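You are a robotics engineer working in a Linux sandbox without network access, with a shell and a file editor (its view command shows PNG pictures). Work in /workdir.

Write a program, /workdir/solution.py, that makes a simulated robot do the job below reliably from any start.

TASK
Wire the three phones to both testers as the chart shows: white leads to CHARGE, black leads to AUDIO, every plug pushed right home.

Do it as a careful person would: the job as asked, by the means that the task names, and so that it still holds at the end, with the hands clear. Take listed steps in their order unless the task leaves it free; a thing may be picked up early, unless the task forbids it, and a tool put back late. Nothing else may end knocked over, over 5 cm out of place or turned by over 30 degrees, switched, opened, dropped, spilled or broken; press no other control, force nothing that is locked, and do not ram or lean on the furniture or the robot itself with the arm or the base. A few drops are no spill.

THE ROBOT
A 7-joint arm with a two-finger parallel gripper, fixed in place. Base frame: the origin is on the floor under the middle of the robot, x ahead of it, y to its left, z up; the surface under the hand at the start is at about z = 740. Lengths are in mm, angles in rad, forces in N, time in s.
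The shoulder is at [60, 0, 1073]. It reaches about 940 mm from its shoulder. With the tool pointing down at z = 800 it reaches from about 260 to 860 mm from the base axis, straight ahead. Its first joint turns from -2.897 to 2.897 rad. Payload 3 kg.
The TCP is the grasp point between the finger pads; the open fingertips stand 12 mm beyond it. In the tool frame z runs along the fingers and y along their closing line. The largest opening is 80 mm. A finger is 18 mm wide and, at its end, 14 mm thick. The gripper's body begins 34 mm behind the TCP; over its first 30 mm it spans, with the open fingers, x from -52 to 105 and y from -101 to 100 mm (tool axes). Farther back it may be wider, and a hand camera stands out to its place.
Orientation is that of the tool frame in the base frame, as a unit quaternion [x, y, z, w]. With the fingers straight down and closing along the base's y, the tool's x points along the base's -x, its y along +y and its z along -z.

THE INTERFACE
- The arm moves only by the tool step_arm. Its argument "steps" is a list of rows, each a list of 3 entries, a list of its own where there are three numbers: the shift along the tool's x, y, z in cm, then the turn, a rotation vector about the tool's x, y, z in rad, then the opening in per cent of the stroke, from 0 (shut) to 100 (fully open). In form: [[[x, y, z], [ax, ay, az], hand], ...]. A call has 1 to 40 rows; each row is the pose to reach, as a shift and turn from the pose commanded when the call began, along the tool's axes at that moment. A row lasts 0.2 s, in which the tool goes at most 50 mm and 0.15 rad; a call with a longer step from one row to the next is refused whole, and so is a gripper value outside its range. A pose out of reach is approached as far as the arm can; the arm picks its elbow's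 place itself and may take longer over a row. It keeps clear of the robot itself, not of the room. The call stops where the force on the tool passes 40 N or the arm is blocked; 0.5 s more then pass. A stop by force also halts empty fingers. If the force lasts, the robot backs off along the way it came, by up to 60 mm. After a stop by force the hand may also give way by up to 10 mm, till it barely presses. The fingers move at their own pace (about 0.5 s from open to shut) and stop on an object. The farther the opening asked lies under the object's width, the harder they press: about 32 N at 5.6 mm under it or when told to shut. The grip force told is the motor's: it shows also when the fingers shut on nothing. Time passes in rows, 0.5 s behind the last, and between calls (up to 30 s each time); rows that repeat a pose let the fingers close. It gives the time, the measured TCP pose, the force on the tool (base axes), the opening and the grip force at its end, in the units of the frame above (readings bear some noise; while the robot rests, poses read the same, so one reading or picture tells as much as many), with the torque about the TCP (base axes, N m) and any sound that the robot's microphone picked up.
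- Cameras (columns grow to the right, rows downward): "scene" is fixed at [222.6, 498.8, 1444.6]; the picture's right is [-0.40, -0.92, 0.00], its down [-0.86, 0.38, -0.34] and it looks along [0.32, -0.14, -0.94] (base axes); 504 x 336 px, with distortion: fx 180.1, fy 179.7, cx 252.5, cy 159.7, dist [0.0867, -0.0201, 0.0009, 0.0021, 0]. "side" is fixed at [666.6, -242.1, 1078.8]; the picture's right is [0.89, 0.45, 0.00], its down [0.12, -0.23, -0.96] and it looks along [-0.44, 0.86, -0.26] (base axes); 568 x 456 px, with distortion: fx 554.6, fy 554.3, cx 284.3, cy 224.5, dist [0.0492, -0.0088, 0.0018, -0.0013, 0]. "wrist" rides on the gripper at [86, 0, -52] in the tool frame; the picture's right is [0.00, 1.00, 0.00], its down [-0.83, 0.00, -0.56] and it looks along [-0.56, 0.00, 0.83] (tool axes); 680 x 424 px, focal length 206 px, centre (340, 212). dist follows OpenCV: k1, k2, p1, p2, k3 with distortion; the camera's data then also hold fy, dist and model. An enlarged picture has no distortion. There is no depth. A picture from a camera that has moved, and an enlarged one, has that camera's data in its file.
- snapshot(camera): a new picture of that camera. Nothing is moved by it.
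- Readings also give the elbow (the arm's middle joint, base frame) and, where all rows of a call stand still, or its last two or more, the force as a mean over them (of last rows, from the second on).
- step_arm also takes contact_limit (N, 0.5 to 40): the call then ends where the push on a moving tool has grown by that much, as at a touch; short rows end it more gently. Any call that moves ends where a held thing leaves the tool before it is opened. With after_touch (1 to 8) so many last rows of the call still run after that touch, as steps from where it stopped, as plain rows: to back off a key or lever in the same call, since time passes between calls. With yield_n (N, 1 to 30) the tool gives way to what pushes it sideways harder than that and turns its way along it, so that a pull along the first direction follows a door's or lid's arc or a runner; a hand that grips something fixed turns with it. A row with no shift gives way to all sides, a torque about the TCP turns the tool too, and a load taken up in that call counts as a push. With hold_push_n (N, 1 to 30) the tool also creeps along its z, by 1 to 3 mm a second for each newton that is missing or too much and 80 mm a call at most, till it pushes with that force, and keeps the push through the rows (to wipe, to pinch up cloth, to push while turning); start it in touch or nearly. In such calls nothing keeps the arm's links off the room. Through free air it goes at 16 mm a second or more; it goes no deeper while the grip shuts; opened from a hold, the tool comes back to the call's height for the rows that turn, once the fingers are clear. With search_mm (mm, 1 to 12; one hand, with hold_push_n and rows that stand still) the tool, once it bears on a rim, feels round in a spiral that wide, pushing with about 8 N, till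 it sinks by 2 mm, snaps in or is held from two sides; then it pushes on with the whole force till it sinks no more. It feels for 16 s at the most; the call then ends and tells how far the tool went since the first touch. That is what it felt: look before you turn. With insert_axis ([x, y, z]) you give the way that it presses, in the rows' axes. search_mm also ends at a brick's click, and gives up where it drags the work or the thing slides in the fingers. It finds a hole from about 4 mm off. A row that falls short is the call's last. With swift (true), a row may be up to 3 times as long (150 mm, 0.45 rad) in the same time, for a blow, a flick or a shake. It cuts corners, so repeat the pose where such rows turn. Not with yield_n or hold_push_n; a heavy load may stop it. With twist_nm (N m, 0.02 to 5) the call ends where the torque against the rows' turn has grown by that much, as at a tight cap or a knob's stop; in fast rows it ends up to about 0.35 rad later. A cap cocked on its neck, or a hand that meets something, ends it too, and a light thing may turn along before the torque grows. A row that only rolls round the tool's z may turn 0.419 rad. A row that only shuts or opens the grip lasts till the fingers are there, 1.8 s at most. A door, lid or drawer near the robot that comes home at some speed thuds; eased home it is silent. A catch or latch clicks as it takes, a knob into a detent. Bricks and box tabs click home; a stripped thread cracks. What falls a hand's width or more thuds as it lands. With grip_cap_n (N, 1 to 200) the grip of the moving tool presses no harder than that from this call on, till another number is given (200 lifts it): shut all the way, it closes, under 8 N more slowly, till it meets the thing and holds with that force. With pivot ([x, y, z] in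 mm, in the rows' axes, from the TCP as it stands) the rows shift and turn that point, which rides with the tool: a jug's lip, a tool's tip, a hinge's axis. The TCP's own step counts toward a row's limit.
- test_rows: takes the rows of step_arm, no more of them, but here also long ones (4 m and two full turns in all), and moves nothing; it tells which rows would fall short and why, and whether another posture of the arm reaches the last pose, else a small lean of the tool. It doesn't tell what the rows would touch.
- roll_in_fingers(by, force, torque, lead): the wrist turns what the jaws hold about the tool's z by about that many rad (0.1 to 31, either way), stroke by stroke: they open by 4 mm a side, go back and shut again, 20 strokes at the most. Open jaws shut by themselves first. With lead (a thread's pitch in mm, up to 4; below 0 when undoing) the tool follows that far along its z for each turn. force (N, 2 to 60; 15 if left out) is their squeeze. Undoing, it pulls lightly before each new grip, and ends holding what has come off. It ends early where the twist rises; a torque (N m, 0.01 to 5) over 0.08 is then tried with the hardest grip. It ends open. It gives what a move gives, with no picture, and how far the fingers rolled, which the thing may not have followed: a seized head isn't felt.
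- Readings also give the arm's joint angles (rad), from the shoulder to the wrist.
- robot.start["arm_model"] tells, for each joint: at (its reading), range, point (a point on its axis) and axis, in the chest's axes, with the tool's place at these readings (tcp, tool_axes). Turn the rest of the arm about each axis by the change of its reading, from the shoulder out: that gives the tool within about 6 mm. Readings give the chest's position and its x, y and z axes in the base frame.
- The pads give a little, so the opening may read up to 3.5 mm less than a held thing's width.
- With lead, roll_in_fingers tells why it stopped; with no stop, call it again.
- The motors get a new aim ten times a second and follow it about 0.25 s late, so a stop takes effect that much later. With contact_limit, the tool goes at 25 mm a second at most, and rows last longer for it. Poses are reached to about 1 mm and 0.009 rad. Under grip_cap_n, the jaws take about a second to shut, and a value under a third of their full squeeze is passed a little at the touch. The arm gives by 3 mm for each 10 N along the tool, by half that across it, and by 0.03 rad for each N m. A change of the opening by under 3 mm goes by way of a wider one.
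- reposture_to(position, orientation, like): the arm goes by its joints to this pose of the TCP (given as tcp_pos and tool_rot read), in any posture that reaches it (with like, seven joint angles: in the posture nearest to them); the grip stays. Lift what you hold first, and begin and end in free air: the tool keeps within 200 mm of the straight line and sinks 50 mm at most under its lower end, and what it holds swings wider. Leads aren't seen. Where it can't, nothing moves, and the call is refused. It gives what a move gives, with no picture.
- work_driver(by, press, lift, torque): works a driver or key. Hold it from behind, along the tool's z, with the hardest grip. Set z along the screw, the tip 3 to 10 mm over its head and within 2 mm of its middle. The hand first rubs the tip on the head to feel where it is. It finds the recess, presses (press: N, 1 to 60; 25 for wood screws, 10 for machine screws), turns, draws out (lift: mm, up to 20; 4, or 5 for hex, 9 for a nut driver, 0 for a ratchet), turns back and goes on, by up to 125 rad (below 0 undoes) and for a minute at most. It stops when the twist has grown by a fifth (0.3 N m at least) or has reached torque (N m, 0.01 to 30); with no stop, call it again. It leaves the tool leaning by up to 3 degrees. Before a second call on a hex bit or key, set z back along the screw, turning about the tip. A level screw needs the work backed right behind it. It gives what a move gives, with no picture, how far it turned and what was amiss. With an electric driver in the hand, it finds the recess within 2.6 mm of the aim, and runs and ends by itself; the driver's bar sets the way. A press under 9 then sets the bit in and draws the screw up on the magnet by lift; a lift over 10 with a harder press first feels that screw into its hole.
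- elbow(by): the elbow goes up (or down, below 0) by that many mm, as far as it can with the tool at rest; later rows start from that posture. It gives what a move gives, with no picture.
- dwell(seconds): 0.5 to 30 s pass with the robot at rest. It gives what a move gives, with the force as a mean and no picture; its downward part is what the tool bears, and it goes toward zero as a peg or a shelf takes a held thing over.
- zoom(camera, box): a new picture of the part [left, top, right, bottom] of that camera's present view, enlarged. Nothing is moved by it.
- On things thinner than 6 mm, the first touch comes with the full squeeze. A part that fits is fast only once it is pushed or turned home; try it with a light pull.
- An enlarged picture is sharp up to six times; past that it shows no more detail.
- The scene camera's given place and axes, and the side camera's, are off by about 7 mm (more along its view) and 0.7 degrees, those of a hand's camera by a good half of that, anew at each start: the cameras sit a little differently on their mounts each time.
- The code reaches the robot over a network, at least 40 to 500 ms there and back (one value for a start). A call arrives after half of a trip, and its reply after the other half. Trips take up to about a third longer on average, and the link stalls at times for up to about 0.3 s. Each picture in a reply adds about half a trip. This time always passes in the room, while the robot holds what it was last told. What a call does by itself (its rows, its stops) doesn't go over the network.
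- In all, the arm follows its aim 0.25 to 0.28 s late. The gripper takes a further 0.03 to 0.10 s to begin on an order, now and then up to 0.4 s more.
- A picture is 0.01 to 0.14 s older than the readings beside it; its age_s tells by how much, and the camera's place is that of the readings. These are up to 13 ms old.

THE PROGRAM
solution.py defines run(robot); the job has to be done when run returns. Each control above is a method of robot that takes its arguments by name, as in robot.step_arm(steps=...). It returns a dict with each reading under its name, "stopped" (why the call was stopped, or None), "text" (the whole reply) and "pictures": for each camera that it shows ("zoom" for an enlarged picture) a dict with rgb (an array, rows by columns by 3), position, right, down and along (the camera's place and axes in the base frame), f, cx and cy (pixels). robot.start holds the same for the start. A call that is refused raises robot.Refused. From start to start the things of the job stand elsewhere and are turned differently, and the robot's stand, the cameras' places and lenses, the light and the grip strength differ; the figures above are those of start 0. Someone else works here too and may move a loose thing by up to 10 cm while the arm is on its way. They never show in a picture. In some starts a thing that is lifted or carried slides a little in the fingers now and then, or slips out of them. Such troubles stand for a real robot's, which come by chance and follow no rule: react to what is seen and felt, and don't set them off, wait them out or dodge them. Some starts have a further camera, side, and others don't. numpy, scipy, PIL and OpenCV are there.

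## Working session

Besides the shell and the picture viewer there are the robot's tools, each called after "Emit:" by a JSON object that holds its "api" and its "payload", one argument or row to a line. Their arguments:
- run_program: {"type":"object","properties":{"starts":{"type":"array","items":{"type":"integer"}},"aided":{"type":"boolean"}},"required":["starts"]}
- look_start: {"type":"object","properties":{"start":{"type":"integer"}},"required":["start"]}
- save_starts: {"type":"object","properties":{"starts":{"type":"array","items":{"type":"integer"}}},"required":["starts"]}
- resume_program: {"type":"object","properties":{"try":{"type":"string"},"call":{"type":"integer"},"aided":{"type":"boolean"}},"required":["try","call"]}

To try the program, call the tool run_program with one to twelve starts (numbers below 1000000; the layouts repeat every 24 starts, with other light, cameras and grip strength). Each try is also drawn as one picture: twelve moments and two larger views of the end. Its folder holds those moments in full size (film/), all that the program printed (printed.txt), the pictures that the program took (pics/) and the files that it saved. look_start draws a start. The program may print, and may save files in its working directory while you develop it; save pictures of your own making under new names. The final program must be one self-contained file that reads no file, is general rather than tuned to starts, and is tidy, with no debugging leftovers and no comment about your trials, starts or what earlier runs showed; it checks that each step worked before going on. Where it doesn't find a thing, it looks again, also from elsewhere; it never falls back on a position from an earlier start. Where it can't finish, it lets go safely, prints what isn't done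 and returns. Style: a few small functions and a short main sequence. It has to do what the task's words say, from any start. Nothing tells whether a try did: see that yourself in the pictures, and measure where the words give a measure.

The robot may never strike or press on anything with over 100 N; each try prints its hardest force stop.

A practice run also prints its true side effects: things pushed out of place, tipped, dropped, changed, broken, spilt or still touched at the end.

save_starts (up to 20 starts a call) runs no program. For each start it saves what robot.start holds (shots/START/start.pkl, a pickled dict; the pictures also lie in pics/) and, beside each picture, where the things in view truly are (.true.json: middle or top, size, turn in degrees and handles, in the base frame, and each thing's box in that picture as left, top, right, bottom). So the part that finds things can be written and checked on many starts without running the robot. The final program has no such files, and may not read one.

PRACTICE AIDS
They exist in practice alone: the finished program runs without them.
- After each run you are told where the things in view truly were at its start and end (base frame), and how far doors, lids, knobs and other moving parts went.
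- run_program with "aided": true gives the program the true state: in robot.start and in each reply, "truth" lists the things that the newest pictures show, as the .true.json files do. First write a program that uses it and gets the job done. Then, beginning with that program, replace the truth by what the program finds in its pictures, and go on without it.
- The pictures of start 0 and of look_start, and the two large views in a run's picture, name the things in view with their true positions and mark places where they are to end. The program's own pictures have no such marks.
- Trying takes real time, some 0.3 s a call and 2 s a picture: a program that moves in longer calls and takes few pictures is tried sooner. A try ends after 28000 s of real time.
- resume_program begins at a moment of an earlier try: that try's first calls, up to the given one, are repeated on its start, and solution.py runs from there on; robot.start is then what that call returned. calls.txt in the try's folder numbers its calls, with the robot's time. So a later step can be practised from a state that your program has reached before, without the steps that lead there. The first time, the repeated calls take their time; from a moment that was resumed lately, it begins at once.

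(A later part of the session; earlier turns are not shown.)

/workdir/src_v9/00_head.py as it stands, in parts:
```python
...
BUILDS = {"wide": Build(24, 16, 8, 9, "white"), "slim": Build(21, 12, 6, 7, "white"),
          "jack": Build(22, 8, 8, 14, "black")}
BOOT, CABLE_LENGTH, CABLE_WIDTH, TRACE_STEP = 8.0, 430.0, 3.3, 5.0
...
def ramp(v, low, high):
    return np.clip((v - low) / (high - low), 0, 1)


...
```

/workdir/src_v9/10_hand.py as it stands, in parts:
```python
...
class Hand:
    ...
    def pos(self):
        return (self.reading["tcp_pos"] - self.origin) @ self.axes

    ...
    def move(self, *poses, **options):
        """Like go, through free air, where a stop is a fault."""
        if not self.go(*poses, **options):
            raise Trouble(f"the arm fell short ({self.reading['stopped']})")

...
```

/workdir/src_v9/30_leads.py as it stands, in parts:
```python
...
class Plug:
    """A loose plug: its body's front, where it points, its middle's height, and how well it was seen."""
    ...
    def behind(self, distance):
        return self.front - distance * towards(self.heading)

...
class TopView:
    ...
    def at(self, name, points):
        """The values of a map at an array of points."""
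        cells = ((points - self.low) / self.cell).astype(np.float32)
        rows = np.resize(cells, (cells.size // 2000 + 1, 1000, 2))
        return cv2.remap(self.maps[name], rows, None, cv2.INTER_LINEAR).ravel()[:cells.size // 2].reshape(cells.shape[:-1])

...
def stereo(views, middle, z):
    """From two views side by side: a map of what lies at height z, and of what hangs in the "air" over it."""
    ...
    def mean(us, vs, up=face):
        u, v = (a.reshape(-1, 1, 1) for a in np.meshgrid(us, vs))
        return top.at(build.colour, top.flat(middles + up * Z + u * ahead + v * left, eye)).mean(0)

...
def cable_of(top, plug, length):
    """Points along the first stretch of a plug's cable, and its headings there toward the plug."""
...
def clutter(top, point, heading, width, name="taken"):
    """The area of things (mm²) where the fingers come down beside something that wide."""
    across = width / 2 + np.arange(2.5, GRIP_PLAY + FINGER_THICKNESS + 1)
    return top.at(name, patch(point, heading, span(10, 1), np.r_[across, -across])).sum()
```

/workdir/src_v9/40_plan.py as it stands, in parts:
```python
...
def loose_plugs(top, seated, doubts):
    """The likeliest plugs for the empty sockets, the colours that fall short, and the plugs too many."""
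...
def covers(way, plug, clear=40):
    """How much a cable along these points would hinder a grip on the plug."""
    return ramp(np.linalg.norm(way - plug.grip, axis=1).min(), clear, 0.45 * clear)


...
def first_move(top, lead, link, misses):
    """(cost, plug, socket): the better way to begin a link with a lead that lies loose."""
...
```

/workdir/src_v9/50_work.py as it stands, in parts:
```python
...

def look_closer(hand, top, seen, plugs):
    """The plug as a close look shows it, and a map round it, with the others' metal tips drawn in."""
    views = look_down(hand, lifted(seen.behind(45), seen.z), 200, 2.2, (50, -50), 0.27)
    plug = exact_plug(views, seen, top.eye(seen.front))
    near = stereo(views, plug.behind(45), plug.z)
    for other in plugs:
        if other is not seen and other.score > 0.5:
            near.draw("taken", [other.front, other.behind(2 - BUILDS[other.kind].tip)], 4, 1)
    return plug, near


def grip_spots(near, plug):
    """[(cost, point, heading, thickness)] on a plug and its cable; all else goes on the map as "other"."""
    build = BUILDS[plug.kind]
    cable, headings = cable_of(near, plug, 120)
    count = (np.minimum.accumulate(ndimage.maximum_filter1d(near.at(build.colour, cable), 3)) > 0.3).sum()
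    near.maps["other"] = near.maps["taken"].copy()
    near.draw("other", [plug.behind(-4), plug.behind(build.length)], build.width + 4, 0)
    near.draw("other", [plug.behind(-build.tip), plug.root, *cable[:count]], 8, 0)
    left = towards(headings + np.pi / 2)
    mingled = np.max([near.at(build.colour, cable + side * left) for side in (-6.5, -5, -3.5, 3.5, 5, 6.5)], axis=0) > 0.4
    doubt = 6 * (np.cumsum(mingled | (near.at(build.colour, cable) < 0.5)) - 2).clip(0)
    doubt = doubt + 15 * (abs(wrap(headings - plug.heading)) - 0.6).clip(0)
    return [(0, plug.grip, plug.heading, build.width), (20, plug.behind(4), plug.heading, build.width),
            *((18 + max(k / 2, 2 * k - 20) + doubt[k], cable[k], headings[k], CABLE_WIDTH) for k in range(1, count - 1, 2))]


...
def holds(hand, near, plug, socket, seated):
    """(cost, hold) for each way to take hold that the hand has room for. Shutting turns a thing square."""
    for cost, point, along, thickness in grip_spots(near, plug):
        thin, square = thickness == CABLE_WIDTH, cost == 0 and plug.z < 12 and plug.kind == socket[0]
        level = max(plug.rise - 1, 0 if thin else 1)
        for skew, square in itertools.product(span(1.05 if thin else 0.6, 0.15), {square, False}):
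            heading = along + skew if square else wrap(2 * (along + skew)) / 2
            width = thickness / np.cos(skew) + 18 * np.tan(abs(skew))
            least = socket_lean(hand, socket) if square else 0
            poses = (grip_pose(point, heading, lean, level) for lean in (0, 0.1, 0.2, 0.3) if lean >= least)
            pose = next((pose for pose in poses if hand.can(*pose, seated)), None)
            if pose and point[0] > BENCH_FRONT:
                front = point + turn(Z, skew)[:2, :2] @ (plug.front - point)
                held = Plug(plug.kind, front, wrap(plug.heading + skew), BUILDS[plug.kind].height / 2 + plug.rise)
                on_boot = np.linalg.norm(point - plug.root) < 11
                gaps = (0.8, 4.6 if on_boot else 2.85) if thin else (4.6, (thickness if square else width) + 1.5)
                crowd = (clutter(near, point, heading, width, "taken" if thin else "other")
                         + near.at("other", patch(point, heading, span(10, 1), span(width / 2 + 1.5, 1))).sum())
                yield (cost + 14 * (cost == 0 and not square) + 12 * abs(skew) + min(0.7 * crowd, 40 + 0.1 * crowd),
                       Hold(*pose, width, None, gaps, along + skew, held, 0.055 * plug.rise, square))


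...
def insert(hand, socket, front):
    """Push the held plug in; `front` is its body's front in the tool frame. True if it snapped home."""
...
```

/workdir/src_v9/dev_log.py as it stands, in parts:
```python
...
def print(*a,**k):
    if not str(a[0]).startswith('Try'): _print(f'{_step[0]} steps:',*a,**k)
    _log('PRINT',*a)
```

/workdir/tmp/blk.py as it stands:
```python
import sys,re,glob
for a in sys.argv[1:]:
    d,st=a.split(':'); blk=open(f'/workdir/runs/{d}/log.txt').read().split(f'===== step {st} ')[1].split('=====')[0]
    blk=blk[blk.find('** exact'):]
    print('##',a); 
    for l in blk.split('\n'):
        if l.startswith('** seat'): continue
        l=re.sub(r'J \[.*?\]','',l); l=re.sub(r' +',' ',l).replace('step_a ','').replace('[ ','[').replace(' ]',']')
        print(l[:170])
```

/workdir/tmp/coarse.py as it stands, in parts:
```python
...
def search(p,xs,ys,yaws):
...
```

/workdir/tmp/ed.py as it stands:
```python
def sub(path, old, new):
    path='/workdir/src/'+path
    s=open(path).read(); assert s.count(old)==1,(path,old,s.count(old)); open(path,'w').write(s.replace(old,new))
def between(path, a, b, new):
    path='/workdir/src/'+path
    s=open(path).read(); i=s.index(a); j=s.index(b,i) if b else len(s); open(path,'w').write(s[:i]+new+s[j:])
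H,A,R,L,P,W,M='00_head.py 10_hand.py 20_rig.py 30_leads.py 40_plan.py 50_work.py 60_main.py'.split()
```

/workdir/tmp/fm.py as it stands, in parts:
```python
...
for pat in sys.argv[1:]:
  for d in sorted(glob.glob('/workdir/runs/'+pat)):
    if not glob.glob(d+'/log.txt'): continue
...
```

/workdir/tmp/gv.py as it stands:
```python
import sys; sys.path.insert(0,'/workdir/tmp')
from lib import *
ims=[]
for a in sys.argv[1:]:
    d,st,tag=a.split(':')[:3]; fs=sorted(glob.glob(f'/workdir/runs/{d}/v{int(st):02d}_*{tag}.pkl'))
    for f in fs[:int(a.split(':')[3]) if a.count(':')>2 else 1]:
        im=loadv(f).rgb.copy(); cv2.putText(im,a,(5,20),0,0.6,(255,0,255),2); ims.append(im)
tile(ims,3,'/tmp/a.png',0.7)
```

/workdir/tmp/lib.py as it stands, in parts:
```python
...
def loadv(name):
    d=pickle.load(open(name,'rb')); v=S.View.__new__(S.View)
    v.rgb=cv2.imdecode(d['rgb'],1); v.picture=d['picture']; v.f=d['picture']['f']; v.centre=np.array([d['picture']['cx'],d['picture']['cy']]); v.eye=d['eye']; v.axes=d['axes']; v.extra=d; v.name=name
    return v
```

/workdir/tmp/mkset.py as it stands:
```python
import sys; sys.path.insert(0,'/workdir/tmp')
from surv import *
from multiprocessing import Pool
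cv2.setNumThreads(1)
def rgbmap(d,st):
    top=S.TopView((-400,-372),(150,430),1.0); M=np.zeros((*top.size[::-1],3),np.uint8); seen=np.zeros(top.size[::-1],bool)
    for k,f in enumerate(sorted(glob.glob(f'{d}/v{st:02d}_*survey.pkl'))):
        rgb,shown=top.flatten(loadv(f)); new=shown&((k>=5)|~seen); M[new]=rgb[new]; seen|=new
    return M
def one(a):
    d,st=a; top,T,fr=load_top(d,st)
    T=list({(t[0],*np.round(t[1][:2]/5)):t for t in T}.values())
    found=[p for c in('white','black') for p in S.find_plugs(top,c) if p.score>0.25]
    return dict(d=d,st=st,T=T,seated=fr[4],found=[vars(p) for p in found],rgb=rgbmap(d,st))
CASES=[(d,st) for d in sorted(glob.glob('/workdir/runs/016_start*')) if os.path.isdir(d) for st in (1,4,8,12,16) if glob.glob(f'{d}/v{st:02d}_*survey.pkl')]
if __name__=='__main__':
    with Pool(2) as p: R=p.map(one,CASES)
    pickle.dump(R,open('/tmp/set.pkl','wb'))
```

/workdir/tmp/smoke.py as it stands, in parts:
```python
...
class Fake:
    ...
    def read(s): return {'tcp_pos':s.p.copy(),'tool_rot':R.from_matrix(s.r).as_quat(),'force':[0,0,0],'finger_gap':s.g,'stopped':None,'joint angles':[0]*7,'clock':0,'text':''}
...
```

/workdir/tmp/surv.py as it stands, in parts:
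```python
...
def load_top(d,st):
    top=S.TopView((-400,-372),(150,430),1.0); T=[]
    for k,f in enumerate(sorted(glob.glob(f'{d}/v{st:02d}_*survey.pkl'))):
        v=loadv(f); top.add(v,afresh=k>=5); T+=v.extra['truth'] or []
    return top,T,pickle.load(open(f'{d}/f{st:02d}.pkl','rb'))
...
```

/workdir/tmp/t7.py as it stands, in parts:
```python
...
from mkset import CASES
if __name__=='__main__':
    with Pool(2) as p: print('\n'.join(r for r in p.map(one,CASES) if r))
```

```bash
cd /workdir/tmp; cat t7.py | head -40; cat > fm2.py <<'EOF'
import io,contextlib,sys
with contextlib.redirect_stdout(io.StringIO()): exec(open('fm.py').read())
from t7 import *
def one(r):
    d='/workdir/runs/'+r[0].replace('/','_start')
    top,T,fr=load_top(d,r[1]); plugs,_,_=S.loose_plugs(top,fr[4],[])
    a=min(plugs,key=lambda p:np.linalg.norm(p.front-r[2:4])); b=min(plugs,key=lambda p:np.linalg.norm(p.front-r[5:7]))
    out=[]
    for (p,q,s) in ((a,b,r[8]),(b,a,r[9])):
        sweep=np.linspace((-70,s),(p.behind(230)+q.behind(230))/2,30)
        out.append(f'cov {S.covers(sweep,q):.2f} clut {S.clutter(top,p.grip,p.heading,S.BUILDS[p.kind].width+4):.0f} sc {p.score:.2f}')
    return f"{int(r[0].split('/')[1])%24} {r[0]}:{r[1]} {r[8]} tow {r[10]} alt {r[11]} n{r[12]} | {out[0]} | {out[1]}"
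if __name__=='__main__':
    v=[r for r in rows if abs(r[10])>100 and abs(r[11])<60 and np.hypot(r[2]-r[5],r[3]-r[6])<55]
    v=list({(int(r[0].split('/')[1])%24,r[8]):r for r in v}.values())
    with Pool(2) as p: print('\n'.join(sorted(p.map(one,v),key=lambda s:int(s.split()[0]))))
EOF
python fm2.py '01[89]*' '02*'
```

```text
from surv import *
from multiprocessing import Pool
cv2.setNumThreads(1)
links=[(('wide', 166.0), ('slim', 89.0)), (('wide', 230.0), ('slim', 3.0)), (('wide', 198.0), ('slim', -83.0)), (('jack', -198.0), ('jack', 62.0)), (('jack', -230.0), ('jack', -24.0)), (('jack', -166.0), ('jack', -110.0))]
def f2(e): return fmt(e) if isinstance(e,S.Plug) else f'[{e[0][0]}{e[1]:.0f}]'
def one(a):
    d,st=a; top,T,fr=load_top(d,st); seated=fr[4]; t=time.process_time()
    plugs,short,more=S.loose_plugs(top,seated,[])
    leads=S.pair_up(top,plugs,links,seated,[])
    due=sum(not seated.issuperset(l) for l in links)
    used=[e for l in leads for e in l]
    low=[l for l in leads if any(isinstance(e,S.Plug) and e.score<0.6 for e in l)]
    left=[p for p in plugs if p not in used and p.score>0.55]
    if low or left or len(leads)<due or more: return f"{d.split('start')[1]}:{st} {time.process_time()-t:.0f}s {len(leads)}/{due} {'more' if more else ''} "+' '.join(f2(a)+'~'+f2(b) for a,b in low)+(' LEFT '+' '.join(map(f2,left)) if left else '')
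from mkset import CASES
if __name__=='__main__':
    with Pool(2) as p: print('\n'.join(r for r in p.map(one,CASES) if r))
0 019/24:9 62 tow 351 alt -51 n1 | cov 0.00 clut 4 sc 0.80 | cov 0.00 clut 12 sc 0.67
1 021/25:9 3 tow -240 alt 55 n2 | cov 0.00 clut 0 sc 0.90 | cov 0.65 clut 0 sc 0.82
1 021/25:13 -24 tow 247 alt -6 n1 | cov 0.00 clut 0 sc 0.93 | cov 0.13 clut 17 sc 0.91
2 019/50:1 -230 tow -149 alt -15 n1 | cov 0.00 clut 0 sc 0.93 | cov 0.00 clut 0 sc 0.91
2 019/50:11 3 tow -231 alt 45 n1 | cov 0.00 clut 58 sc 0.97 | cov 0.62 clut 0 sc 0.74
3 023/123:3 62 tow -253 alt 29 n1 | cov 0.00 clut 0 sc 0.92 | cov 1.00 clut 0 sc 0.86
3 023/123:5 -230 tow -177 alt 8 n1 | cov 0.00 clut 0 sc 0.95 | cov 0.48 clut 0 sc 0.99
3 023/123:7 3 tow -193 alt 2 n1 | cov 0.00 clut 1 sc 0.95 | cov 0.29 clut 6 sc 0.85
4 027/220:1 230 tow -160 alt -25 n1 | cov 0.00 clut 0 sc 0.95 | cov 0.00 clut 0 sc 0.99
4 027/220:9 -230 tow -165 alt 1 n20 | cov 0.00 clut 0 sc 0.96 | cov 0.02 clut 40 sc 0.83
5 021/29:9 3 tow -232 alt 47 n1 | cov 0.00 clut 0 sc 0.92 | cov 1.00 clut 0 sc 0.89
6 018/30:3 230 tow -177 alt -8 n1 | cov 0.00 clut 0 sc 0.97 | cov 0.00 clut 0 sc 1.00
6 018/30:5 62 tow 286 alt 20 n1 | cov 0.00 clut 0 sc 0.64 | cov 0.94 clut 56 sc 0.63
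6 018/30:7 -230 tow -156 alt -8 n4 | cov 0.00 clut 23 sc 0.82 | cov 0.00 clut 52 sc 0.86
6 018/30:14 -83 tow -276 alt 30 n2 | cov 0.00 clut 49 sc 0.88 | cov 1.00 clut 93 sc 0.77
7 027/223:1 -230 tow -161 alt -10 n1 | cov 0.00 clut 0 sc 0.91 | cov 0.12 clut 0 sc 0.87
7 027/223:7 3 tow -244 alt 59 n1 | cov 0.00 clut 0 sc 1.00 | cov 0.43 clut 0 sc 0.86
7 022/103:13 62 tow -279 alt 42 n2 | cov 0.00 clut 81 sc 0.89 | cov 1.00 clut 123 sc 0.71
8 027/200:1 -230 tow -172 alt 4 n1 | cov 0.00 clut 0 sc 0.83 | cov 0.67 clut 0 sc 0.91
8 021/32:7 230 tow -154 alt -42 n1 | cov 0.00 clut 88 sc 1.00 | cov 0.00 clut 130 sc 1.00
8 027/200:3 -83 tow -299 alt 59 n1 | cov 0.00 clut 0 sc 0.97 | cov 1.00 clut 0 sc 0.93
9 022/105:8 -230 tow -165 alt -1 n2 | cov 0.00 clut 0 sc 0.97 | cov 0.27 clut 0 sc 0.95
9 022/105:6 62 tow 271 alt 41 n1 | cov 0.00 clut 0 sc 0.84 | cov 0.76 clut 41 sc 0.84
9 022/105:1 230 tow -173 alt -11 n2 | cov 0.00 clut 22 sc 1.00 | cov 0.00 clut 54 sc 1.00
10 027/202:1 -230 tow -180 alt 16 n1 | cov 0.00 clut 0 sc 0.93 | cov 0.72 clut 0 sc 0.97
10 019/34:3 230 tow -143 alt -40 n1 | cov 0.00 clut 0 sc 0.92 | cov 0.00 clut 0 sc 0.99
11 018/35:1 230 tow -170 alt -16 n1 | cov 0.00 clut 0 sc 0.99 | cov 0.00 clut 0 sc 1.00
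11 018/35:10 -24 tow 232 alt 10 n1 | cov 0.00 clut 0 sc 0.87 | cov 0.00 clut 24 sc 0.84
12 024/156:7 62 tow 329 alt -28 n1 | cov 0.00 clut 9 sc 0.82 | cov 0.00 clut 2 sc 0.78
12 027/204:1 230 tow -166 alt -23 n1 | cov 0.00 clut 7 sc 0.91 | cov 0.00 clut 0 sc 1.00
12 027/204:7 -230 tow -159 alt -3 n5 | cov 0.00 clut 7 sc 0.90 | cov 0.00 clut 45 sc 0.74
13 023/133:11 -24 tow -193 alt 26 n1 | cov 0.00 clut 1 sc 0.87 | cov 0.78 clut 0 sc 0.80
13 023/133:5 230 tow -189 alt 2 n1 | cov 0.00 clut 0 sc 0.99 | cov 0.20 clut 12 sc 1.00
14 027/206:1 -230 tow -173 alt 10 n1 | cov 0.00 clut 0 sc 0.97 | cov 0.20 clut 0 sc 0.95
14 027/206:10 3 tow 229 alt 43 n1 | cov 0.00 clut 0 sc 0.97 | cov 0.86 clut 101 sc 0.85
15 018/39:1 -24 tow -183 alt 18 n1 | cov 0.00 clut 0 sc 0.87 | cov 0.59 clut 0 sc 0.77
15 018/39:5 -83 tow -279 alt 41 n1 | cov 0.00 clut 0 sc 0.98 | cov 0.76 clut 0 sc 0.74
15 018/39:7 230 tow -164 alt -24 n1 | cov 0.00 clut 0 sc 0.87 | cov 0.00 clut 0 sc 1.00
16 018/40:1 230 tow -146 alt -39 n1 | cov 0.00 clut 0 sc 0.88 | cov 0.00 clut 0 sc 1.00
16 018/40:7 -230 tow -151 alt -12 n1 | cov 0.00 clut 23 sc 0.93 | cov 0.00 clut 74 sc 0.84
16 027/208:12 62 tow 319 alt -22 n1 | cov 0.00 clut 5 sc 0.69 | cov 0.00 clut 39 sc 0.76
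17 022/113:5 -230 tow -178 alt 12 n1 | cov 0.00 clut 0 sc 0.94 | cov 0.53 clut 16 sc 0.85
17 022/113:7 3 tow -210 alt 25 n1 | cov 0.00 clut 0 sc 0.96 | cov 0.97 clut 0 sc 0.77
18 018/42:1 230 tow -151 alt -35 n1 | cov 0.00 clut 0 sc 0.96 | cov 0.00 clut 0 sc 1.00
18 018/42:7 -230 tow -178 alt 14 n5 | cov 0.00 clut 0 sc 0.96 | cov 0.51 clut 62 sc 0.82
19 019/43:7 3 tow -231 alt 44 n1 | cov 0.00 clut 29 sc 0.98 | cov 1.00 clut 0 sc 0.87
19 027/211:13 -230 tow 193 alt 35 n1 | cov 0.00 clut 30 sc 0.93 | cov 1.00 clut 41 sc 0.94
19 019/43:11 62 tow 330 alt -28 n2 | cov 0.00 clut 0 sc 0.82 | cov 0.00 clut 34 sc 0.79
19 027/211:1 230 tow -171 alt -15 n1 | cov 0.00 clut 0 sc 0.97 | cov 0.00 clut 0 sc 1.00
19 022/115:14 -83 tow 305 alt 8 n1 | cov 0.00 clut 41 sc 0.56 | cov 0.70 clut 94 sc 0.63
20 027/212:1 230 tow -163 alt -21 n1 | cov 0.00 clut 0 sc 0.98 | cov 0.00 clut 0 sc 0.99
20 027/212:5 62 tow -245 alt 27 n1 | cov 0.00 clut 0 sc 0.83 | cov 1.00 clut 0 sc 0.84
20 027/212:10 -230 tow -172 alt 8 n2 | cov 0.00 clut 0 sc 0.91 | cov 0.38 clut 0 sc 0.98
21 027/213:5 -83 tow -277 alt 37 n1 | cov 0.00 clut 0 sc 0.99 | cov 1.00 clut 0 sc 0.90
21 024/165:8 230 tow -164 alt -21 n1 | cov 0.00 clut 0 sc 0.97 | cov 0.00 clut 0 sc 1.00
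21 023/141:3 -230 tow -138 alt -26 n1 | cov 0.00 clut 0 sc 0.94 | cov 0.00 clut 0 sc 0.83
21 027/213:3 -166 tow 116 alt -17 n1 | cov 0.00 clut 0 sc 0.96 | cov 0.00 clut 0 sc 0.96
22 027/214:1 230 tow -173 alt -11 n1 | cov 0.00 clut 0 sc 0.98 | cov 0.00 clut 0 sc 0.99
22 019/46:5 -230 tow -156 alt -18 n1 | cov 0.00 clut 0 sc 0.93 | cov 0.00 clut 0 sc 0.92
22 027/214:15 -83 tow 351 alt -28 n2 | cov 0.00 clut 0 sc 0.98 | cov 0.00 clut 37 sc 0.77
23 023/143:1 -230 tow -176 alt 13 n1 | cov 0.00 clut 0 sc 0.97 | cov 0.51 clut 0 sc 0.96
23 023/143:9 230 tow -179 alt -11 n2 | cov 0.00 clut 0 sc 0.92 | cov 0.00 clut 25 sc 0.98
```

```bash
cd /workdir/tmp; cat > e1.py <<'EOF'
from ed import *
between(P,'def first_move','def odd_move','''def first_move(top, lead, link, misses):
    """(cost, plug, socket): the better way to begin a link with a loose lead. A long carry swings its other end."""
    moves = []
    for (a, b), (first, second) in itertools.product((lead, lead[::-1]), (link, link[::-1])):
        if a.kind == first[0]:
            sweep = np.linspace((-70, first[1]), (a.behind(230) + b.behind(230)) / 2, 30)
            way, later = abs(a.front[1] - first[1]), abs(b.front[1] - second[1])
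            cost = (covers(sweep, b) + (way + later) / 400 + 0.45 * ramp(way, 60, 150) + ramp(a.score, 0.6, 0.3)
                    + 0.5 * ramp(clutter(top, a.grip, a.heading, BUILDS[a.kind].width + 4), 10, 60)
                    + sum(0.3 for miss in misses if np.linalg.norm(miss.pos[:2] - a.grip) < 20))
            moves.append((cost, a, first))
    return min(moves, key=lambda move: move[0], default=(np.inf, None, None))


''')
EOF
python e1.py; cat hv.py; cat mg.py; python hv.py 027_start206:14 027_start220:13,18 027_start204:8,13,15
```

```text
import sys,re; sys.path.insert(0,'/workdir/tmp')
from lib import *
from S import *
ims=[]
for a in sys.argv[1:]:
    d,sts=a.split(':'); blks=open(f'/workdir/runs/{d}/log.txt').read().split('===== step ')[1:]
    for st in map(int,sts.split(',')):
        fs=sorted(glob.glob(f'/workdir/runs/{d}/v{st:02d}_*hover.pkl'))
        if not fs: continue
        v=loadv(fs[0]); im=v.rgb.copy(); blk=[b for b in blks if int(b.split()[0])==st][0]
        h=re.search(r'(SQUARE|cable|plug) \[(.*?)\] h(\S+) lean (\S+) skew (\S+) w(\S+) entry \[(.*?)\]',blk); c=np.array([340,212])
        if h:
            p=np.array(h[2].split(),float); rot=tool_axes(np.radians(float(h[3])),float(h[4])); tip=p+12*rot[:,2]; w=float(h[6])/2+3.5; e=np.r_[np.array(h[7].split(),float),0]
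            for o,lo,hi,col in ((0*e,w,w+14,(0,255,0)),(0*e,-w,-w-14,(0,255,0)),(e+10*Z,-14,14,(255,0,0))):
                q=np.array([tip+o+x*rot[:,0]+y*rot[:,1] for x,y in ((-9,lo),(9,lo),(9,hi),(-9,hi))]); cv2.polylines(im,[np.int32(v.project(q))],True,col,1)
            c=v.project(tip)
        x,y=np.clip(c-[150,130],0,[380,164]).astype(int); im=im[y:y+260,x:x+300].copy()
        cv2.putText(im,f'{d[9:]}:{st}',(5,20),0,0.6,(255,0,255),2); ims.append(im)
tile(ims,4,'/tmp/a.png',1.2)
import sys,re; sys.path.insert(0,'/workdir/tmp')
from lib import *
from S import *
np.set_printoptions(precision=1,suppress=True,linewidth=200)
def one(a):
    d,st=a; D='/workdir/runs/'+d
    fs=sorted(glob.glob(f'{D}/v{st:02d}_*hover.pkl')); blk=[b for b in open(D+'/log.txt').read().split('===== step ')[1:] if int(b.split()[0])==st][0]
    o,ax,mount,sh,seated=pickle.load(open(f'{D}/f{st:02d}.pkl','rb'))
    hand=Hand.__new__(Hand); hand.shoulder=sh
    hand.outline=np.vstack([grid(*(np.linspace(a, b, 2 + int((b - a) / 20)) for a, b in zip(*box))) for box in HAND_BOXES])
    K={'w':'wide','s':'slim','j':'jack'}
    e=re.search(r'\*\* exact \S+ (\w)\((\S+),(\S+),(\S+)\|(\d+)\) \[(.*?)\] z (\S+)',blk); m=re.search(r'-> \[(\w)(\S+)\]',blk)
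    plug=Plug(K[e[1]],np.array(e[6].split(),float),np.radians(float(e[4])),float(e[7]),int(e[5])/100); views=[loadv(f) for f in fs]
    near=stereo(views,plug.behind(45),plug.z)
    cable,headings=cable_of(near,plug,120); left=towards(headings+np.pi/2); c=BUILDS[plug.kind].colour
    for s in (-7,-6,-5,-4,-3,0,3,4,5,6,7): print(s,near.at(c,cable+s*left))
    print('air',near.at('air',cable))
    print('head',np.degrees(headings).round())
    H=sorted(holds(hand,near,plug,(K[m[1]],float(m[2])),seated),key=lambda o:o[0])
    seen=set()
    for cost,h in H:
        k=(tuple(np.round(h.pos[:2]/4)),h.square)
        if k in seen: continue
        seen.add(k); w=ways_in(near,h.pos[:2],bearing_of(-h.rot[:,0]))[0]
        print(round(cost,1),h.pos,h.square,'thin' if h.gaps[0]<1 else '',round(h.width,1),round(w[0],1),w[1])
for a in sys.argv[1:]:
    for s in a.split(':')[1].split(','): one((a.split(':')[0],int(s)))
```

View /tmp/a.png

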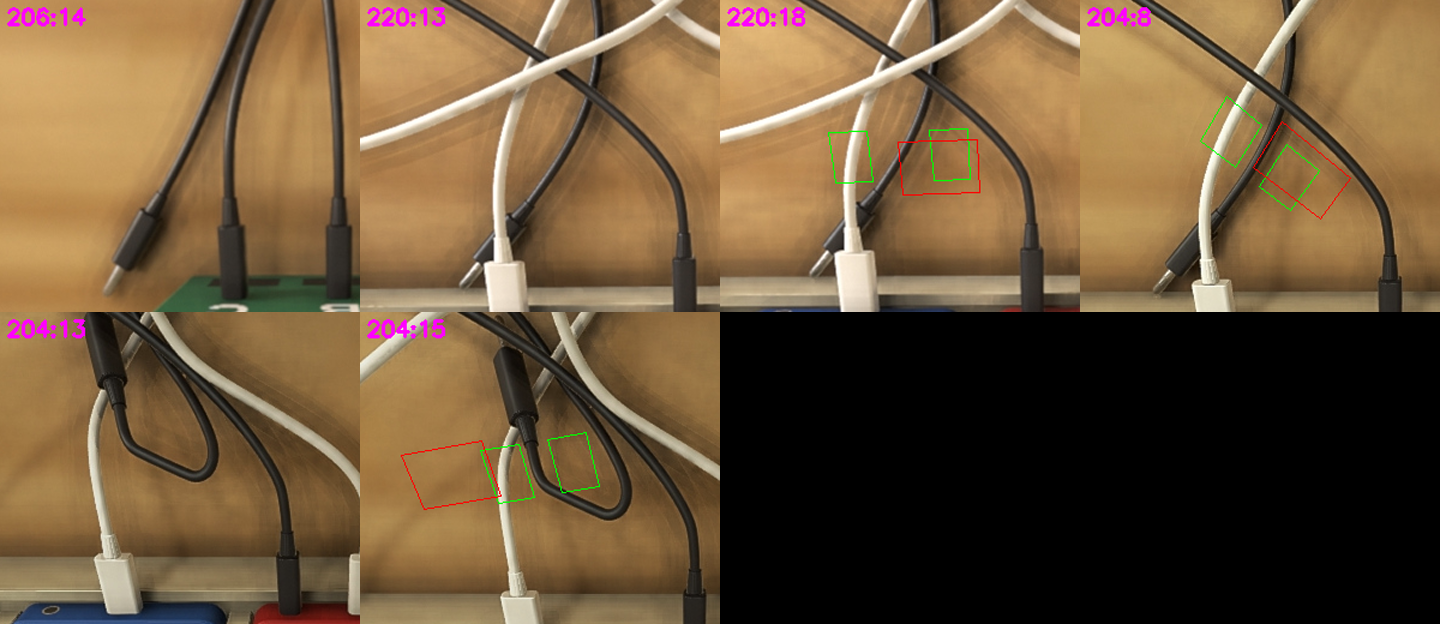

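```bash
cd /workdir/tmp; python mg.py 027_start206:14; python blk.py 027_start206:14 | head -5;  python blk.py 024_start158:24 | head -3; grep frame ../runs/027_start206/log.txt; python gv.py 027_start206:14:hover:2 024_start158:24:hover:2 024_start158:13:hover:2
```

```text
-7 [0. 0. 0. 0. 0. 0. 0. 0. 0. 0. 0. 0. 0. 0. 0. 0. 0. 0. 0. 0. 0. 0. 0. 0. 0.]
-6 [0. 0. 0. 0. 0. 0. 0. 0. 0. 0. 0. 0. 0. 0. 0. 0. 0. 0. 0. 0. 0. 0. 0. 0. 0.]
-5 [0. 0. 0. 0. 0. 0. 0. 0. 0. 0. 0. 0. 0. 0. 0. 0. 0. 0. 0. 0. 0. 0. 0. 0. 0.]
-4 [0. 0. 0. 0. 0. 0. 0. 0. 0. 0. 0. 0. 0. 0. 0. 0. 0. 0. 0. 0. 0. 0. 0. 0. 0.]
-3 [0. 0. 0. 0. 0. 0. 0. 0. 0. 0. 0. 0. 0. 0. 0. 0. 0. 0. 0. 0. 0. 0. 0. 0. 0.]
0 [0.1 0.6 1.  0.7 0.3 0.5 0.5 0.3 0.2 0.2 0.1 0.2 0.2 0.3 0.2 0.3 0.2 0.2 0.1 0.  0.  0.  0.  0.  0. ]
3 [0.  0.  0.  0.  0.  0.  0.  0.  0.  0.  0.  0.  0.  0.  0.  0.  0.  0.  0.  0.1 0.  0.  0.  0.  0. ]
4 [0.  0.  0.  0.  0.  0.  0.  0.  0.  0.  0.  0.  0.  0.  0.  0.  0.  0.  0.  0.4 0.  0.  0.  0.  0. ]
5 [0.  0.  0.  0.  0.  0.  0.  0.  0.  0.  0.  0.  0.  0.  0.  0.  0.  0.  0.  0.2 0.  0.  0.  0.  0. ]
6 [0. 0. 0. 0. 0. 0. 0. 0. 0. 0. 0. 0. 0. 0. 0. 0. 0. 0. 0. 0. 0. 0. 0. 0. 0.]
7 [0. 0. 0. 0. 0. 0. 0. 0. 0. 0. 0. 0. 0. 0. 0. 0. 0. 0. 0. 0. 0. 0. 0. 0. 0.]
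air [0. 0. 0. 0. 0. 0. 0. 0. 0. 0. 0. 0. 0. 0. 0. 0. 0. 0. 0. 0. 0. 0. 0. 0. 0.]
head [-27. -27. -27. -27. -27. -27. -27. -27. -27. -27. -27. -27. -27. -27. -27. -27. -27. -27. -27. -27. -27. -27. -27. -27. -27.]
24.1 [ -52.  -245.2   13.7] False thin 9.0 3.2 [ 0. -8.  0.]
30.3 [ -43.9 -250.8   14.2] False thin 21.3 1.0 [0. 0. 0.]
31.4 [ -52.8 -246.2   14.2] False thin 21.3 3.5 [ 0. -8.  0.]
## 027_start206:14
** exact 0.2s j(-4,-275,-34|71) [-4. -274.9] z 5.0 p 0 
!! best_hold: the plug cannot be reached
PRINT Trying again: the plug cannot be reached
484 t881 n3 pos [28.6 -301.4 129.9] h0 F [0.3 -0. -0.1] gap 4.0 G0.0 
## 024_start158:24
** exact 0.7s j(16,-279,-43|71) [16. -278.9] z 10.6 p 0 
!! best_hold: the plug cannot be reached
** frame [370.98 526.37 740.  ] [-1.43 -2.16  5.1 ] [-0.25 -0.11  0.19] [-592.   -152.28  333.  ]
```

View /tmp/a.png

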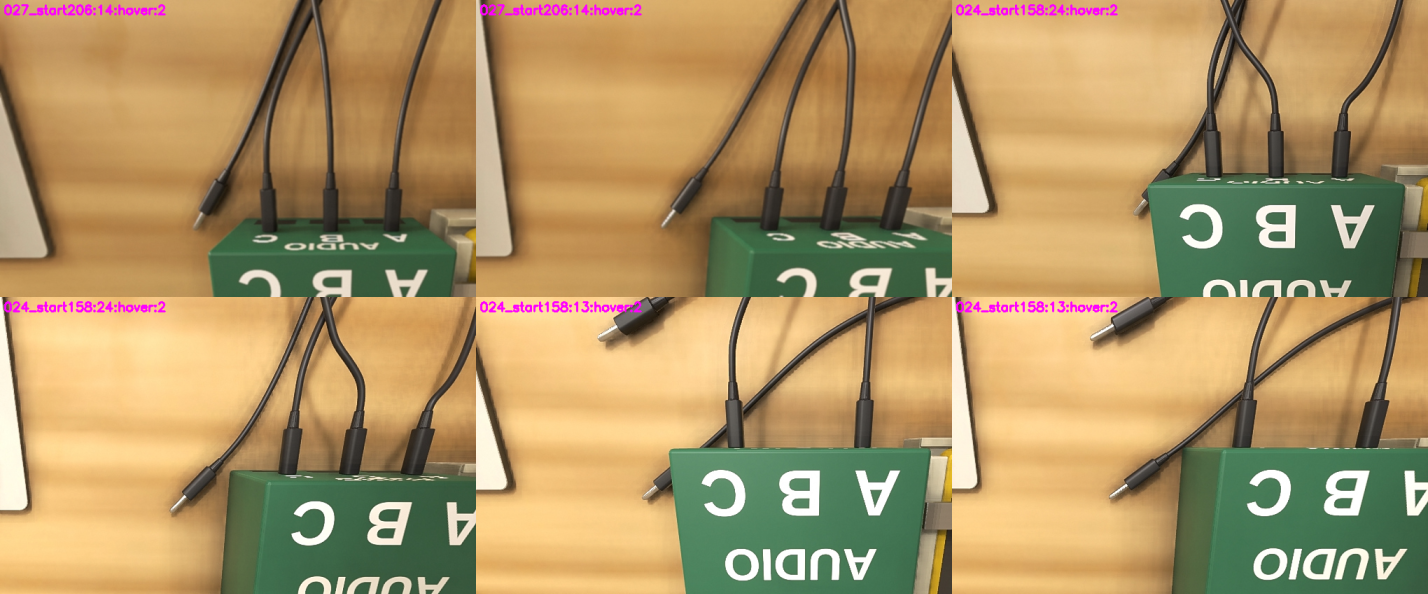

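```bash
cd /workdir/tmp; cat > pl.py <<'EOF'
import sys,re; sys.path.insert(0,'/workdir/tmp')
from lib import *
from S import *
from multiprocessing import Pool
cv2.setNumThreads(1)
K={'w':'wide','s':'slim','j':'jack'}
def cases(pats):
    for pat in pats:
        for D in sorted(glob.glob('/workdir/runs/'+pat)):
            for blk in open(D+'/log.txt').read().split('===== step ')[1:]:
                e=re.search(r'\*\* exact \S+ (\w)\((\S+),(\S+),(\S+)\|(\d+)\) \[(.*?)\] z (\S+) p 0(.*)',blk)
                if e: yield D,int(blk.split()[0]),Plug(K[e[1]],np.array(e[6].split(),float),np.radians(float(e[4])),float(e[7]),int(e[5])/100),blk,e[8]
def one(c):
    D,st,plug,blk,tr=c; views=[loadv(f) for f in sorted(glob.glob(f'{D}/v{st:02d}_*hover.pkl'))]; out=[]; col=BUILDS[plug.kind].colour
    for z in (plug.z,2.3+plug.rise,2.3):
        m=stereo(views,plug.behind(45),z); cable=cable_of(m,plug,120)[0]; v=m.at(col,cable)
        out.append(f"{v[:13].mean():.2f}/{(np.minimum.accumulate(ndimage.maximum_filter1d(v,3))>0.3).sum():2d}")
    h=re.search(r'(SQUARE|cable|plug) \[',blk); t=re.search(r'!! \w+: (.*)',blk); z=re.search(r' z(\S+)',tr)
    return f"{D.split('/')[-1].replace('_start','/')}:{st} {plug.kind} z{plug.z:.1f} true {z and z[1]} x{plug.score*100:.0f} {' '.join(out)} {h and h[1]} {t[1][4:30] if t else ''}"
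if __name__=='__main__':
    C=[c for c in cases(sys.argv[1:]) if 'SQUARE' not in c[3] and c[2].score>0.5]
    with Pool(2) as p: print('\n'.join(p.map(one,C)))
EOF
python pl.py '027*' '024_start15*' '024_start166' '024_start180'
```

```text
027/200:7 slim z2.0 true None x100 0.99/22 0.99/22 0.99/22 cable 
027/200:9 wide z4.2 true None x100 1.00/18 1.00/19 1.00/19 cable 
027/200:14 jack z4.3 true None x97 0.77/19 0.94/19 0.94/19 cable 
027/204:8 jack z5.8 true None x72 0.97/20 0.97/20 0.97/20 cable 
027/204:15 jack z2.7 true None x58 0.16/ 3 0.23/ 4 0.23/ 4 cable fingers shut to 0.0 mm
027/206:9 slim z2.8 true None x93 0.98/21 0.98/21 0.98/21 plug 
027/206:12 jack z5.0 true None x88 0.95/20 0.89/20 0.89/20 cable 
027/206:14 jack z5.0 true None x71 0.38/ 8 0.95/20 0.95/20 None plug cannot be reached
027/206:17 jack z5.5 true None x73 0.57/20 0.72/ 0 0.72/ 0 None plug cannot be reached
027/208:8 slim z3.6 true None x95 1.00/25 1.00/25 1.00/25 cable 
027/211:4 slim z2.8 true None x99 1.00/21 1.00/21 1.00/21 cable fingers shut to 3.8 mm
027/211:5 slim z3.4 true None x96 0.93/21 1.00/21 1.00/21 cable fingers came down on somet
027/211:8 slim z2.0 true None x100 1.00/21 1.00/21 1.00/21 cable fingers shut to 3.7 mm
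027/211:10 slim z2.7 true None x98 1.00/22 1.00/21 1.00/21 cable lead is caught, or has sli
027/211:18 slim z2.8 true None x100 1.00/25 1.00/25 1.00/25 cable 
027/212:8 jack z6.3 true None x88 0.91/20 0.71/20 0.71/20 cable 
027/212:11 jack z4.3 true None x64 0.98/20 0.89/20 0.89/20 cable 
027/214:9 wide z3.5 true None x99 1.00/25 1.00/25 1.00/25 cable 
027/214:10 slim z3.5 true None x99 1.00/24 1.00/24 1.00/24 cable fingers shut to 0.2 mm
027/214:11 slim z4.3 true None x99 1.00/24 1.00/24 1.00/24 cable fingers came down on somet
027/214:12 slim z4.3 true None x99 1.00/24 1.00/24 1.00/24 cable 
027/214:13 wide z3.5 true None x100 0.99/21 0.89/21 0.89/21 cable 
027/214:14 wide z5.1 true None x94 0.87/24 0.81/19 0.81/19 cable fingers shut to 0.0 mm
027/214:16 wide z3.5 true None x76 0.84/19 0.85/19 0.85/19 plug lead is caught, or has sli
027/214:19 jack z5.7 true None x87 0.49/12 0.69/20 0.69/20 cable 
027/220:11 slim z4.3 true None x100 1.00/23 1.00/23 1.00/23 cable 
027/220:19 jack z14.3 true None x66 0.27/ 0 0.45/ 0 0.26/ 0 plug fingers shut to 0.1 mm
027/220:22 jack z21.3 true None x78 0.38/ 3 0.57/23 0.44/ 0 plug 
027/220:23 jack z28.5 true None x73 0.62/17 0.46/17 0.28/ 0 cable fingers shut to 0.0 mm
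027/220:24 jack z25.1 true None x72 0.41/10 0.37/11 0.38/ 0 cable 
027/220:26 jack z13.5 true None x60 0.51/15 0.42/ 0 0.41/11 cable 
027/220:27 jack z5.8 true None x79 0.31/ 3 0.13/ 3 0.13/ 3 cable fingers shut to 0.1 mm
027/220:31 jack z7.0 true None x78 0.73/23 0.71/ 3 0.71/ 3 cable fingers shut to 0.2 mm
027/223:9 jack z5.1 true None x94 0.83/20 0.87/19 0.87/19 cable fingers shut to 8.1 mm
027/223:11 jack z4.3 true None x97 0.99/19 0.98/19 0.98/19 cable 
027/223:13 jack z4.3 true None x82 0.80/19 0.87/19 0.87/19 cable 
027/223:14 jack z4.2 true None x90 0.71/19 0.85/19 0.85/19 cable 
024/151:9 jack z5.5 true 4.0 x91 0.97/21 1.00/20 1.00/20 cable fingers shut to 9.1 mm
024/151:12 jack z5.0 true 4.0 x92 0.83/21 0.93/20 0.93/20 cable fingers shut to 7.2 mm
024/151:13 jack z5.0 true 4.0 x82 0.88/20 0.91/20 0.91/20 cable 
024/156:11 wide z3.5 true 4.0 x97 0.91/20 0.82/20 0.82/20 cable 
024/158:7 slim z2.1 true 3.0 x82 0.97/22 0.97/22 0.97/22 plug fingers came down on somet
024/158:10 jack z5.1 true None x98 0.98/21 0.96/20 0.96/20 cable 
024/158:11 slim z2.7 true 3.0 x76 0.84/20 0.84/20 0.84/20 plug fingers came down on somet
024/158:13 jack z14.3 true None x69 0.06/ 2 0.09/ 3 0.85/25 None plug cannot be reached
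024/158:14 slim z2.8 true 3.0 x91 0.79/20 0.76/20 0.76/20 plug 
024/158:16 slim z3.5 true 3.0 x100 1.00/25 1.00/25 1.00/25 plug 
024/158:19 wide z2.1 true 4.0 x100 0.93/24 1.00/24 1.00/24 cable 
024/158:22 jack z5.8 true None x63 0.84/25 0.84/25 0.84/25 cable fingers shut to 0.3 mm
024/158:24 jack z10.6 true None x71 0.24/ 3 0.68/12 0.75/20 None plug cannot be reached
024/158:27 jack z12.1 true None x73 0.11/ 0 0.47/ 7 0.77/21 None plug cannot be reached
024/166:10 wide z3.5 true 4.0 x100 1.00/23 0.98/23 0.98/23 cable 
024/166:11 wide z2.8 true 4.0 x95 1.00/19 1.00/19 1.00/19 cable 
024/166:15 jack z5.1 true 4.0 x98 0.82/18 0.88/19 0.88/19 cable 
024/180:8 jack z5.7 true 4.0 x53 0.88/21 0.75/21 0.75/21 cable 
024/180:10 jack z7.7 true 5.0 x88 0.20/ 5 0.34/ 2 0.43/ 0 plug 
```

```bash
cd /workdir/tmp; cat > e1.py <<'EOF'
from ed import *
sub(W,'''def look_closer(hand''','''def seen_cable(near, plug):
    """Points along a plug's cable as far as the map shows it without a break, and its headings there."""
    cable, headings = cable_of(near, plug, 120)
    shown = np.minimum.accumulate(ndimage.maximum_filter1d(near.at(BUILDS[plug.kind].colour, cable), 5)) > 0.3
    count = max(shown.sum() - 1, 1)
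    return cable[:count], headings[:count]


def look_closer(hand''')
sub(W,'''    near = stereo(views, plug.behind(45), plug.z)
''','''    near = max((stereo(views, plug.behind(45), z) for z in np.linspace(plug.z, 2.3, 3)),
               key=lambda level: min(len(seen_cable(level, plug)[0]), 15))
''')
sub(W,'''    cable, headings = cable_of(near, plug, 120)
    count = (np.minimum.accumulate(ndimage.maximum_filter1d(near.at(build.colour, cable), 3)) > 0.3).sum()
''','''    cable, headings = seen_cable(near, plug)
''')
sub(W,'plug.root, *cable[:count]]','plug.root, *cable]')
sub(W,'''            *((18 + max(k / 2, 2 * k - 20) + doubt[k], cable[k], headings[k], CABLE_WIDTH) for k in range(1, count - 1, 2))]''',
'''            *((18 + max(k / 2, 2 * k - 20) + doubt[k], cable[k], headings[k], CABLE_WIDTH)
              for k in range(1, len(cable) - 1, 2))]''')
sub(W,'level = max(plug.rise - 1, 0 if thin else 1)','level = max(min(plug.rise - 1, near.z - 4), 0) if thin else max(plug.rise - 1, 1)')
EOF
python e1.py; python mg.py 027_start206:14,17 | grep -E "True|False" | head -12; python blk.py 027_start212:14 | sed -E 's/J \[[^]]*\]//' | cut -c1-170 | grep -v "^[0-9]* t[0-9]* n[0-9]* pos.*1[0-9][0-9]\.[0-9]*\] h" | tail -62
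```

```text
24.1 [ -52.  -245.2   13.7] False thin 9.0 3.2 [ 0. -8.  0.]
30.3 [ -43.9 -250.8   14.2] False thin 21.3 1.0 [0. 0. 0.]
31.4 [ -52.8 -246.2   14.2] False thin 21.3 3.5 [ 0. -8.  0.]
28.5 [ -44.4 -251.    14.2] False thin 21.3 0.7 [0. 0. 0.]
28.5 [ -69.3 -234.5   13.7] False thin 3.3 5.4 [ -4. -12.   0.]
29.3 [ -59.9 -239.9   13.2] False thin 6.1 4.5 [-8. -8.  0.]
30.1 [ -52.1 -244.9   13.7] False thin 9.0 3.2 [ 0. -8.  0.]
35.5 [ -76.6 -230.7   12.5] False thin 3.3 5.8 [ -8. -12.   0.]
37.3 [ -52.9 -246.3   14.2] False thin 28.0 3.2 [ 0. -8.  0.]
37.3 [ -78.1 -229.7   13.7] False thin 6.1 6.6 [  0. -16.   0.]
48.5 [ -85.6 -226.3   12.5] False thin 3.3 5.8 [ -8. -12.   0.]
52.1 [ -86.9 -225.    13.7] False thin 9.0 6.6 [ -4. -16.   0.]
## 027_start212:14
** exact 0.2s s(-62,257,56|98) [-61.6 256.8] z 2.8 p 0 
** hold 0.1s SQUARE [-71. 244. 15.] h30 lean 0.2 skew -0.45 w22.0 entry [0. 8.] clutter 0
468 t798 n6 pos [-72.7 253.1 65.7] h30 F [-0.4 -0.8 0.4] gap 0.0 G20.6 
469 t801 n8 contact=8 pos [-70.7 243.7 25.4] h30 F [0.8 0.7 0.9] gap 0.0 G21.7 
470 t802 n3 pos [-70.9 244. 25.4] h30 F [-0.4 0.4 0.2] gap 28.9 G0.1 
471 t804 n6 contact=3 pos [-70.6 244.2 14.6] h30 F [0.6 0.2 1.] gap 28.9 G0.0 
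472 t805 n1 pos [-71.7 244.6 14.9] h30 F [-0.9 0.1 0.] gap 28.9 G0.1 
473 t808 n6 grip_ca=6.0 pos [-71.7 244.5 14.9] h30 F [-0.1 -0.2 0.1] gap 11.1 G10.1 
474 t810 n2 grip_ca=200.0 pos [-71.7 244.5 14.8] h30 F [-0.2 0.2 -0.3] gap 14.6 G0.4 
475 t812 n5 pos [-71.7 244.5 14.8] h30 F [0.2 0. 0.1] gap 11.2 G26.9 
** gripped gap 11.2 above 0.1 
477 t813 n2 pos [-70.9 243.1 25.8] h30 F [-0.8 0.4 0.] gap 11.2 G27.0 
478 t828 n20 contact=8 pos [-56.9 -43.1 72.4] h4 F [-0.3 0.7 0.5] gap 11.1 G27.1 
479 t831 n4 contact=8 pos [-54.8 -84.1 64.6] h0 F [-0.6 0.2 -0.4] gap 11.1 G27.1 
480 t834 n7 contact=6 pos [-30.3 -83.1 45.7] h0 F [-2.2 1.2 -1.5] gap 11.1 G26.7 
481 t835 n3 pos [-30.2 -83.1 46.] h0 F [-2.4 0.6 -1.] gap 11.1 G27.1 
482 t837 n3 pos [-29.3 -83. 47.] h0 F [-4.4 0.3 -1.3] gap 11.1 G27.1 
** ready: [s-83] front at [-13.1 0. 0.1] 
484 t839 n10 contact=5 pos [-26.1 -83.1 47.7] h-0 F [2.3 -0.1 -1.] gap 11.1 G27.1 touch 
 TEXT heard: snap | stopped in row 4: the force on the tool changed by as much as was asked; the commanded pose now lies on the row's line, as far along as the tool got
** pushed True True [-9.9 -0.1 0.8]
485 t840 n3 pos [-27.1 -83.5 48.8] h-0 F [0.9 0.1 -0.2] gap 15.0 G0.0 
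486 t842 n3 pos [-33.2 -83.6 63.8] h-0 F [0.2 0.4 0.3] gap 14.9 G0.1 
487 t843 n1 grip_ca=200.0 pos [-33.1 -83.4 63.7] h-0 F [-0. 0.3 -0.1] gap 34.8 G0.0 
488 t845 n4 contact=6 pos [-33. -82.3 101.4] h-0 F [-0.6 0.8 0.1] gap 34.8 G0.0 
** push again [w230] [1. 0.06]
513 t877 n16 pos [-38.4 228. 54.7] h0 F [-0.2 -0. -0.1] gap 14.1 G0.0 
514 t878 n3 pos [-35.3 228.2 56.] h0 F [0. 0.2 0.1] gap 14.1 G0.1 
515 t880 n3 pos [-36.3 227.7 55.9] h0 F [-0.3 -0.1 -0.] gap 14.1 G0.0 
516 t881 n3 pos [-36.1 227.4 54.9] h-0 F [-0.1 0.1 0.2] gap 14.1 G0.1 
517 t883 n6 contact=3 pos [-35.2 228.2 43.7] h-0 F [0.5 0.1 -0.6] gap 14.1 G0.0 
518 t885 n5 pos [-35.3 228.5 43.8] h-0 F [-0.2 0.3 0.2] gap 3.8 G26.8 
519 t886 n3 contact=12 pos [-35.6 229.5 44.7] h-0 F [3.3 0.1 -0.2] gap 3.8 G26.7 
520 t889 n7 contact=20 pos [-34.6 230.1 43.4] h-0 F [-3. -0.1 1.7] gap 3.7 G26.8 touch 
521 t890 n1 pos [-34.6 229.9 43.8] h-0 F [-2.6 0.5 0.1] gap 3.7 G27.2 
522 t891 n3 pos [-33.9 229.1 44.5] h-0 F [-0.3 -0.1 -0.1] gap 7.6 G0.1 
523 t893 n3 pos [-40.3 229.6 61.2] h-0 F [-0.4 -0.8 -0.2] gap 7.6 G0.0 
524 t894 n1 grip_ca=200.0 pos [-40.2 229.5 61.2] h-0 F [0. -0. -0.2] gap 35.6 G0.1 
525 t896 n5 contact=6 pos [-40.7 229.5 100.5] h-0 F [0.6 0.4 0.2] gap 35.6 G0.1 
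** push again [s-83] [1.5 -0.12]
528 t902 n13 pos [-34. -81.2 56.9] h-0 F [0.3 -0.1 -0.3] gap 14.3 G0.0 
529 t904 n3 pos [-34.9 -79.2 55.9] h-0 F [-0. 0.1 0.1] gap 14.3 G0.1 
530 t905 n3 pos [-34. -78.3 54.5] h0 F [-0.1 -0. -0.1] gap 14.3 G0.0 
531 t906 n3 pos [-33.1 -78.6 55.7] h-0 F [0.6 0.1 0.2] gap 14.3 G0.1 
532 t908 n6 contact=3 pos [-34.5 -77.7 42.7] h-0 F [-0.4 -0.6 0.7] gap 14.3 G0.1 
533 t910 n5 pos [-34.5 -78.4 42.9] h-0 F [-0.8 -2.1 0.] gap 3.6 G27.4 
534 t912 n4 contact=12 pos [-34.6 -82. 43.1] h-0 F [-1.7 1.7 0.3] gap 3.2 G26.8 
535 t914 n8 contact=18.3 pos [-33.2 -81.9 41.6] h-0 F [-3.8 -0.4 0.6] gap 3.5 G26.8 touch 
536 t915 n1 pos [-33.3 -81.7 42.1] h-0 F [-2.8 0.1 -0.2] gap 3.6 G26.9 
537 t917 n3 pos [-33.1 -80.9 42.9] h-0 F [-0.3 -0. -0.2] gap 7.3 G0.0 
538 t918 n3 pos [-38.7 -80.7 60.] h-0 F [0.6 -0.8 0.4] gap 7.3 G0.0 
539 t920 n1 grip_ca=200.0 pos [-38.5 -80.4 60.] h-0 F [-0.2 0.2 -0.2] gap 35.2 G0.1 
540 t922 n5 contact=6 pos [-38. -82.1 100.2] h-0 F [0.2 0.5 0.] gap 35.2 G0.1 
PRINT All twelve plugs are home.
543 t926 n1 pos [56.4 -81.9 200.3] h-0 F [-0.3 0.7 -0.4] gap 0.0 G19.2 
```

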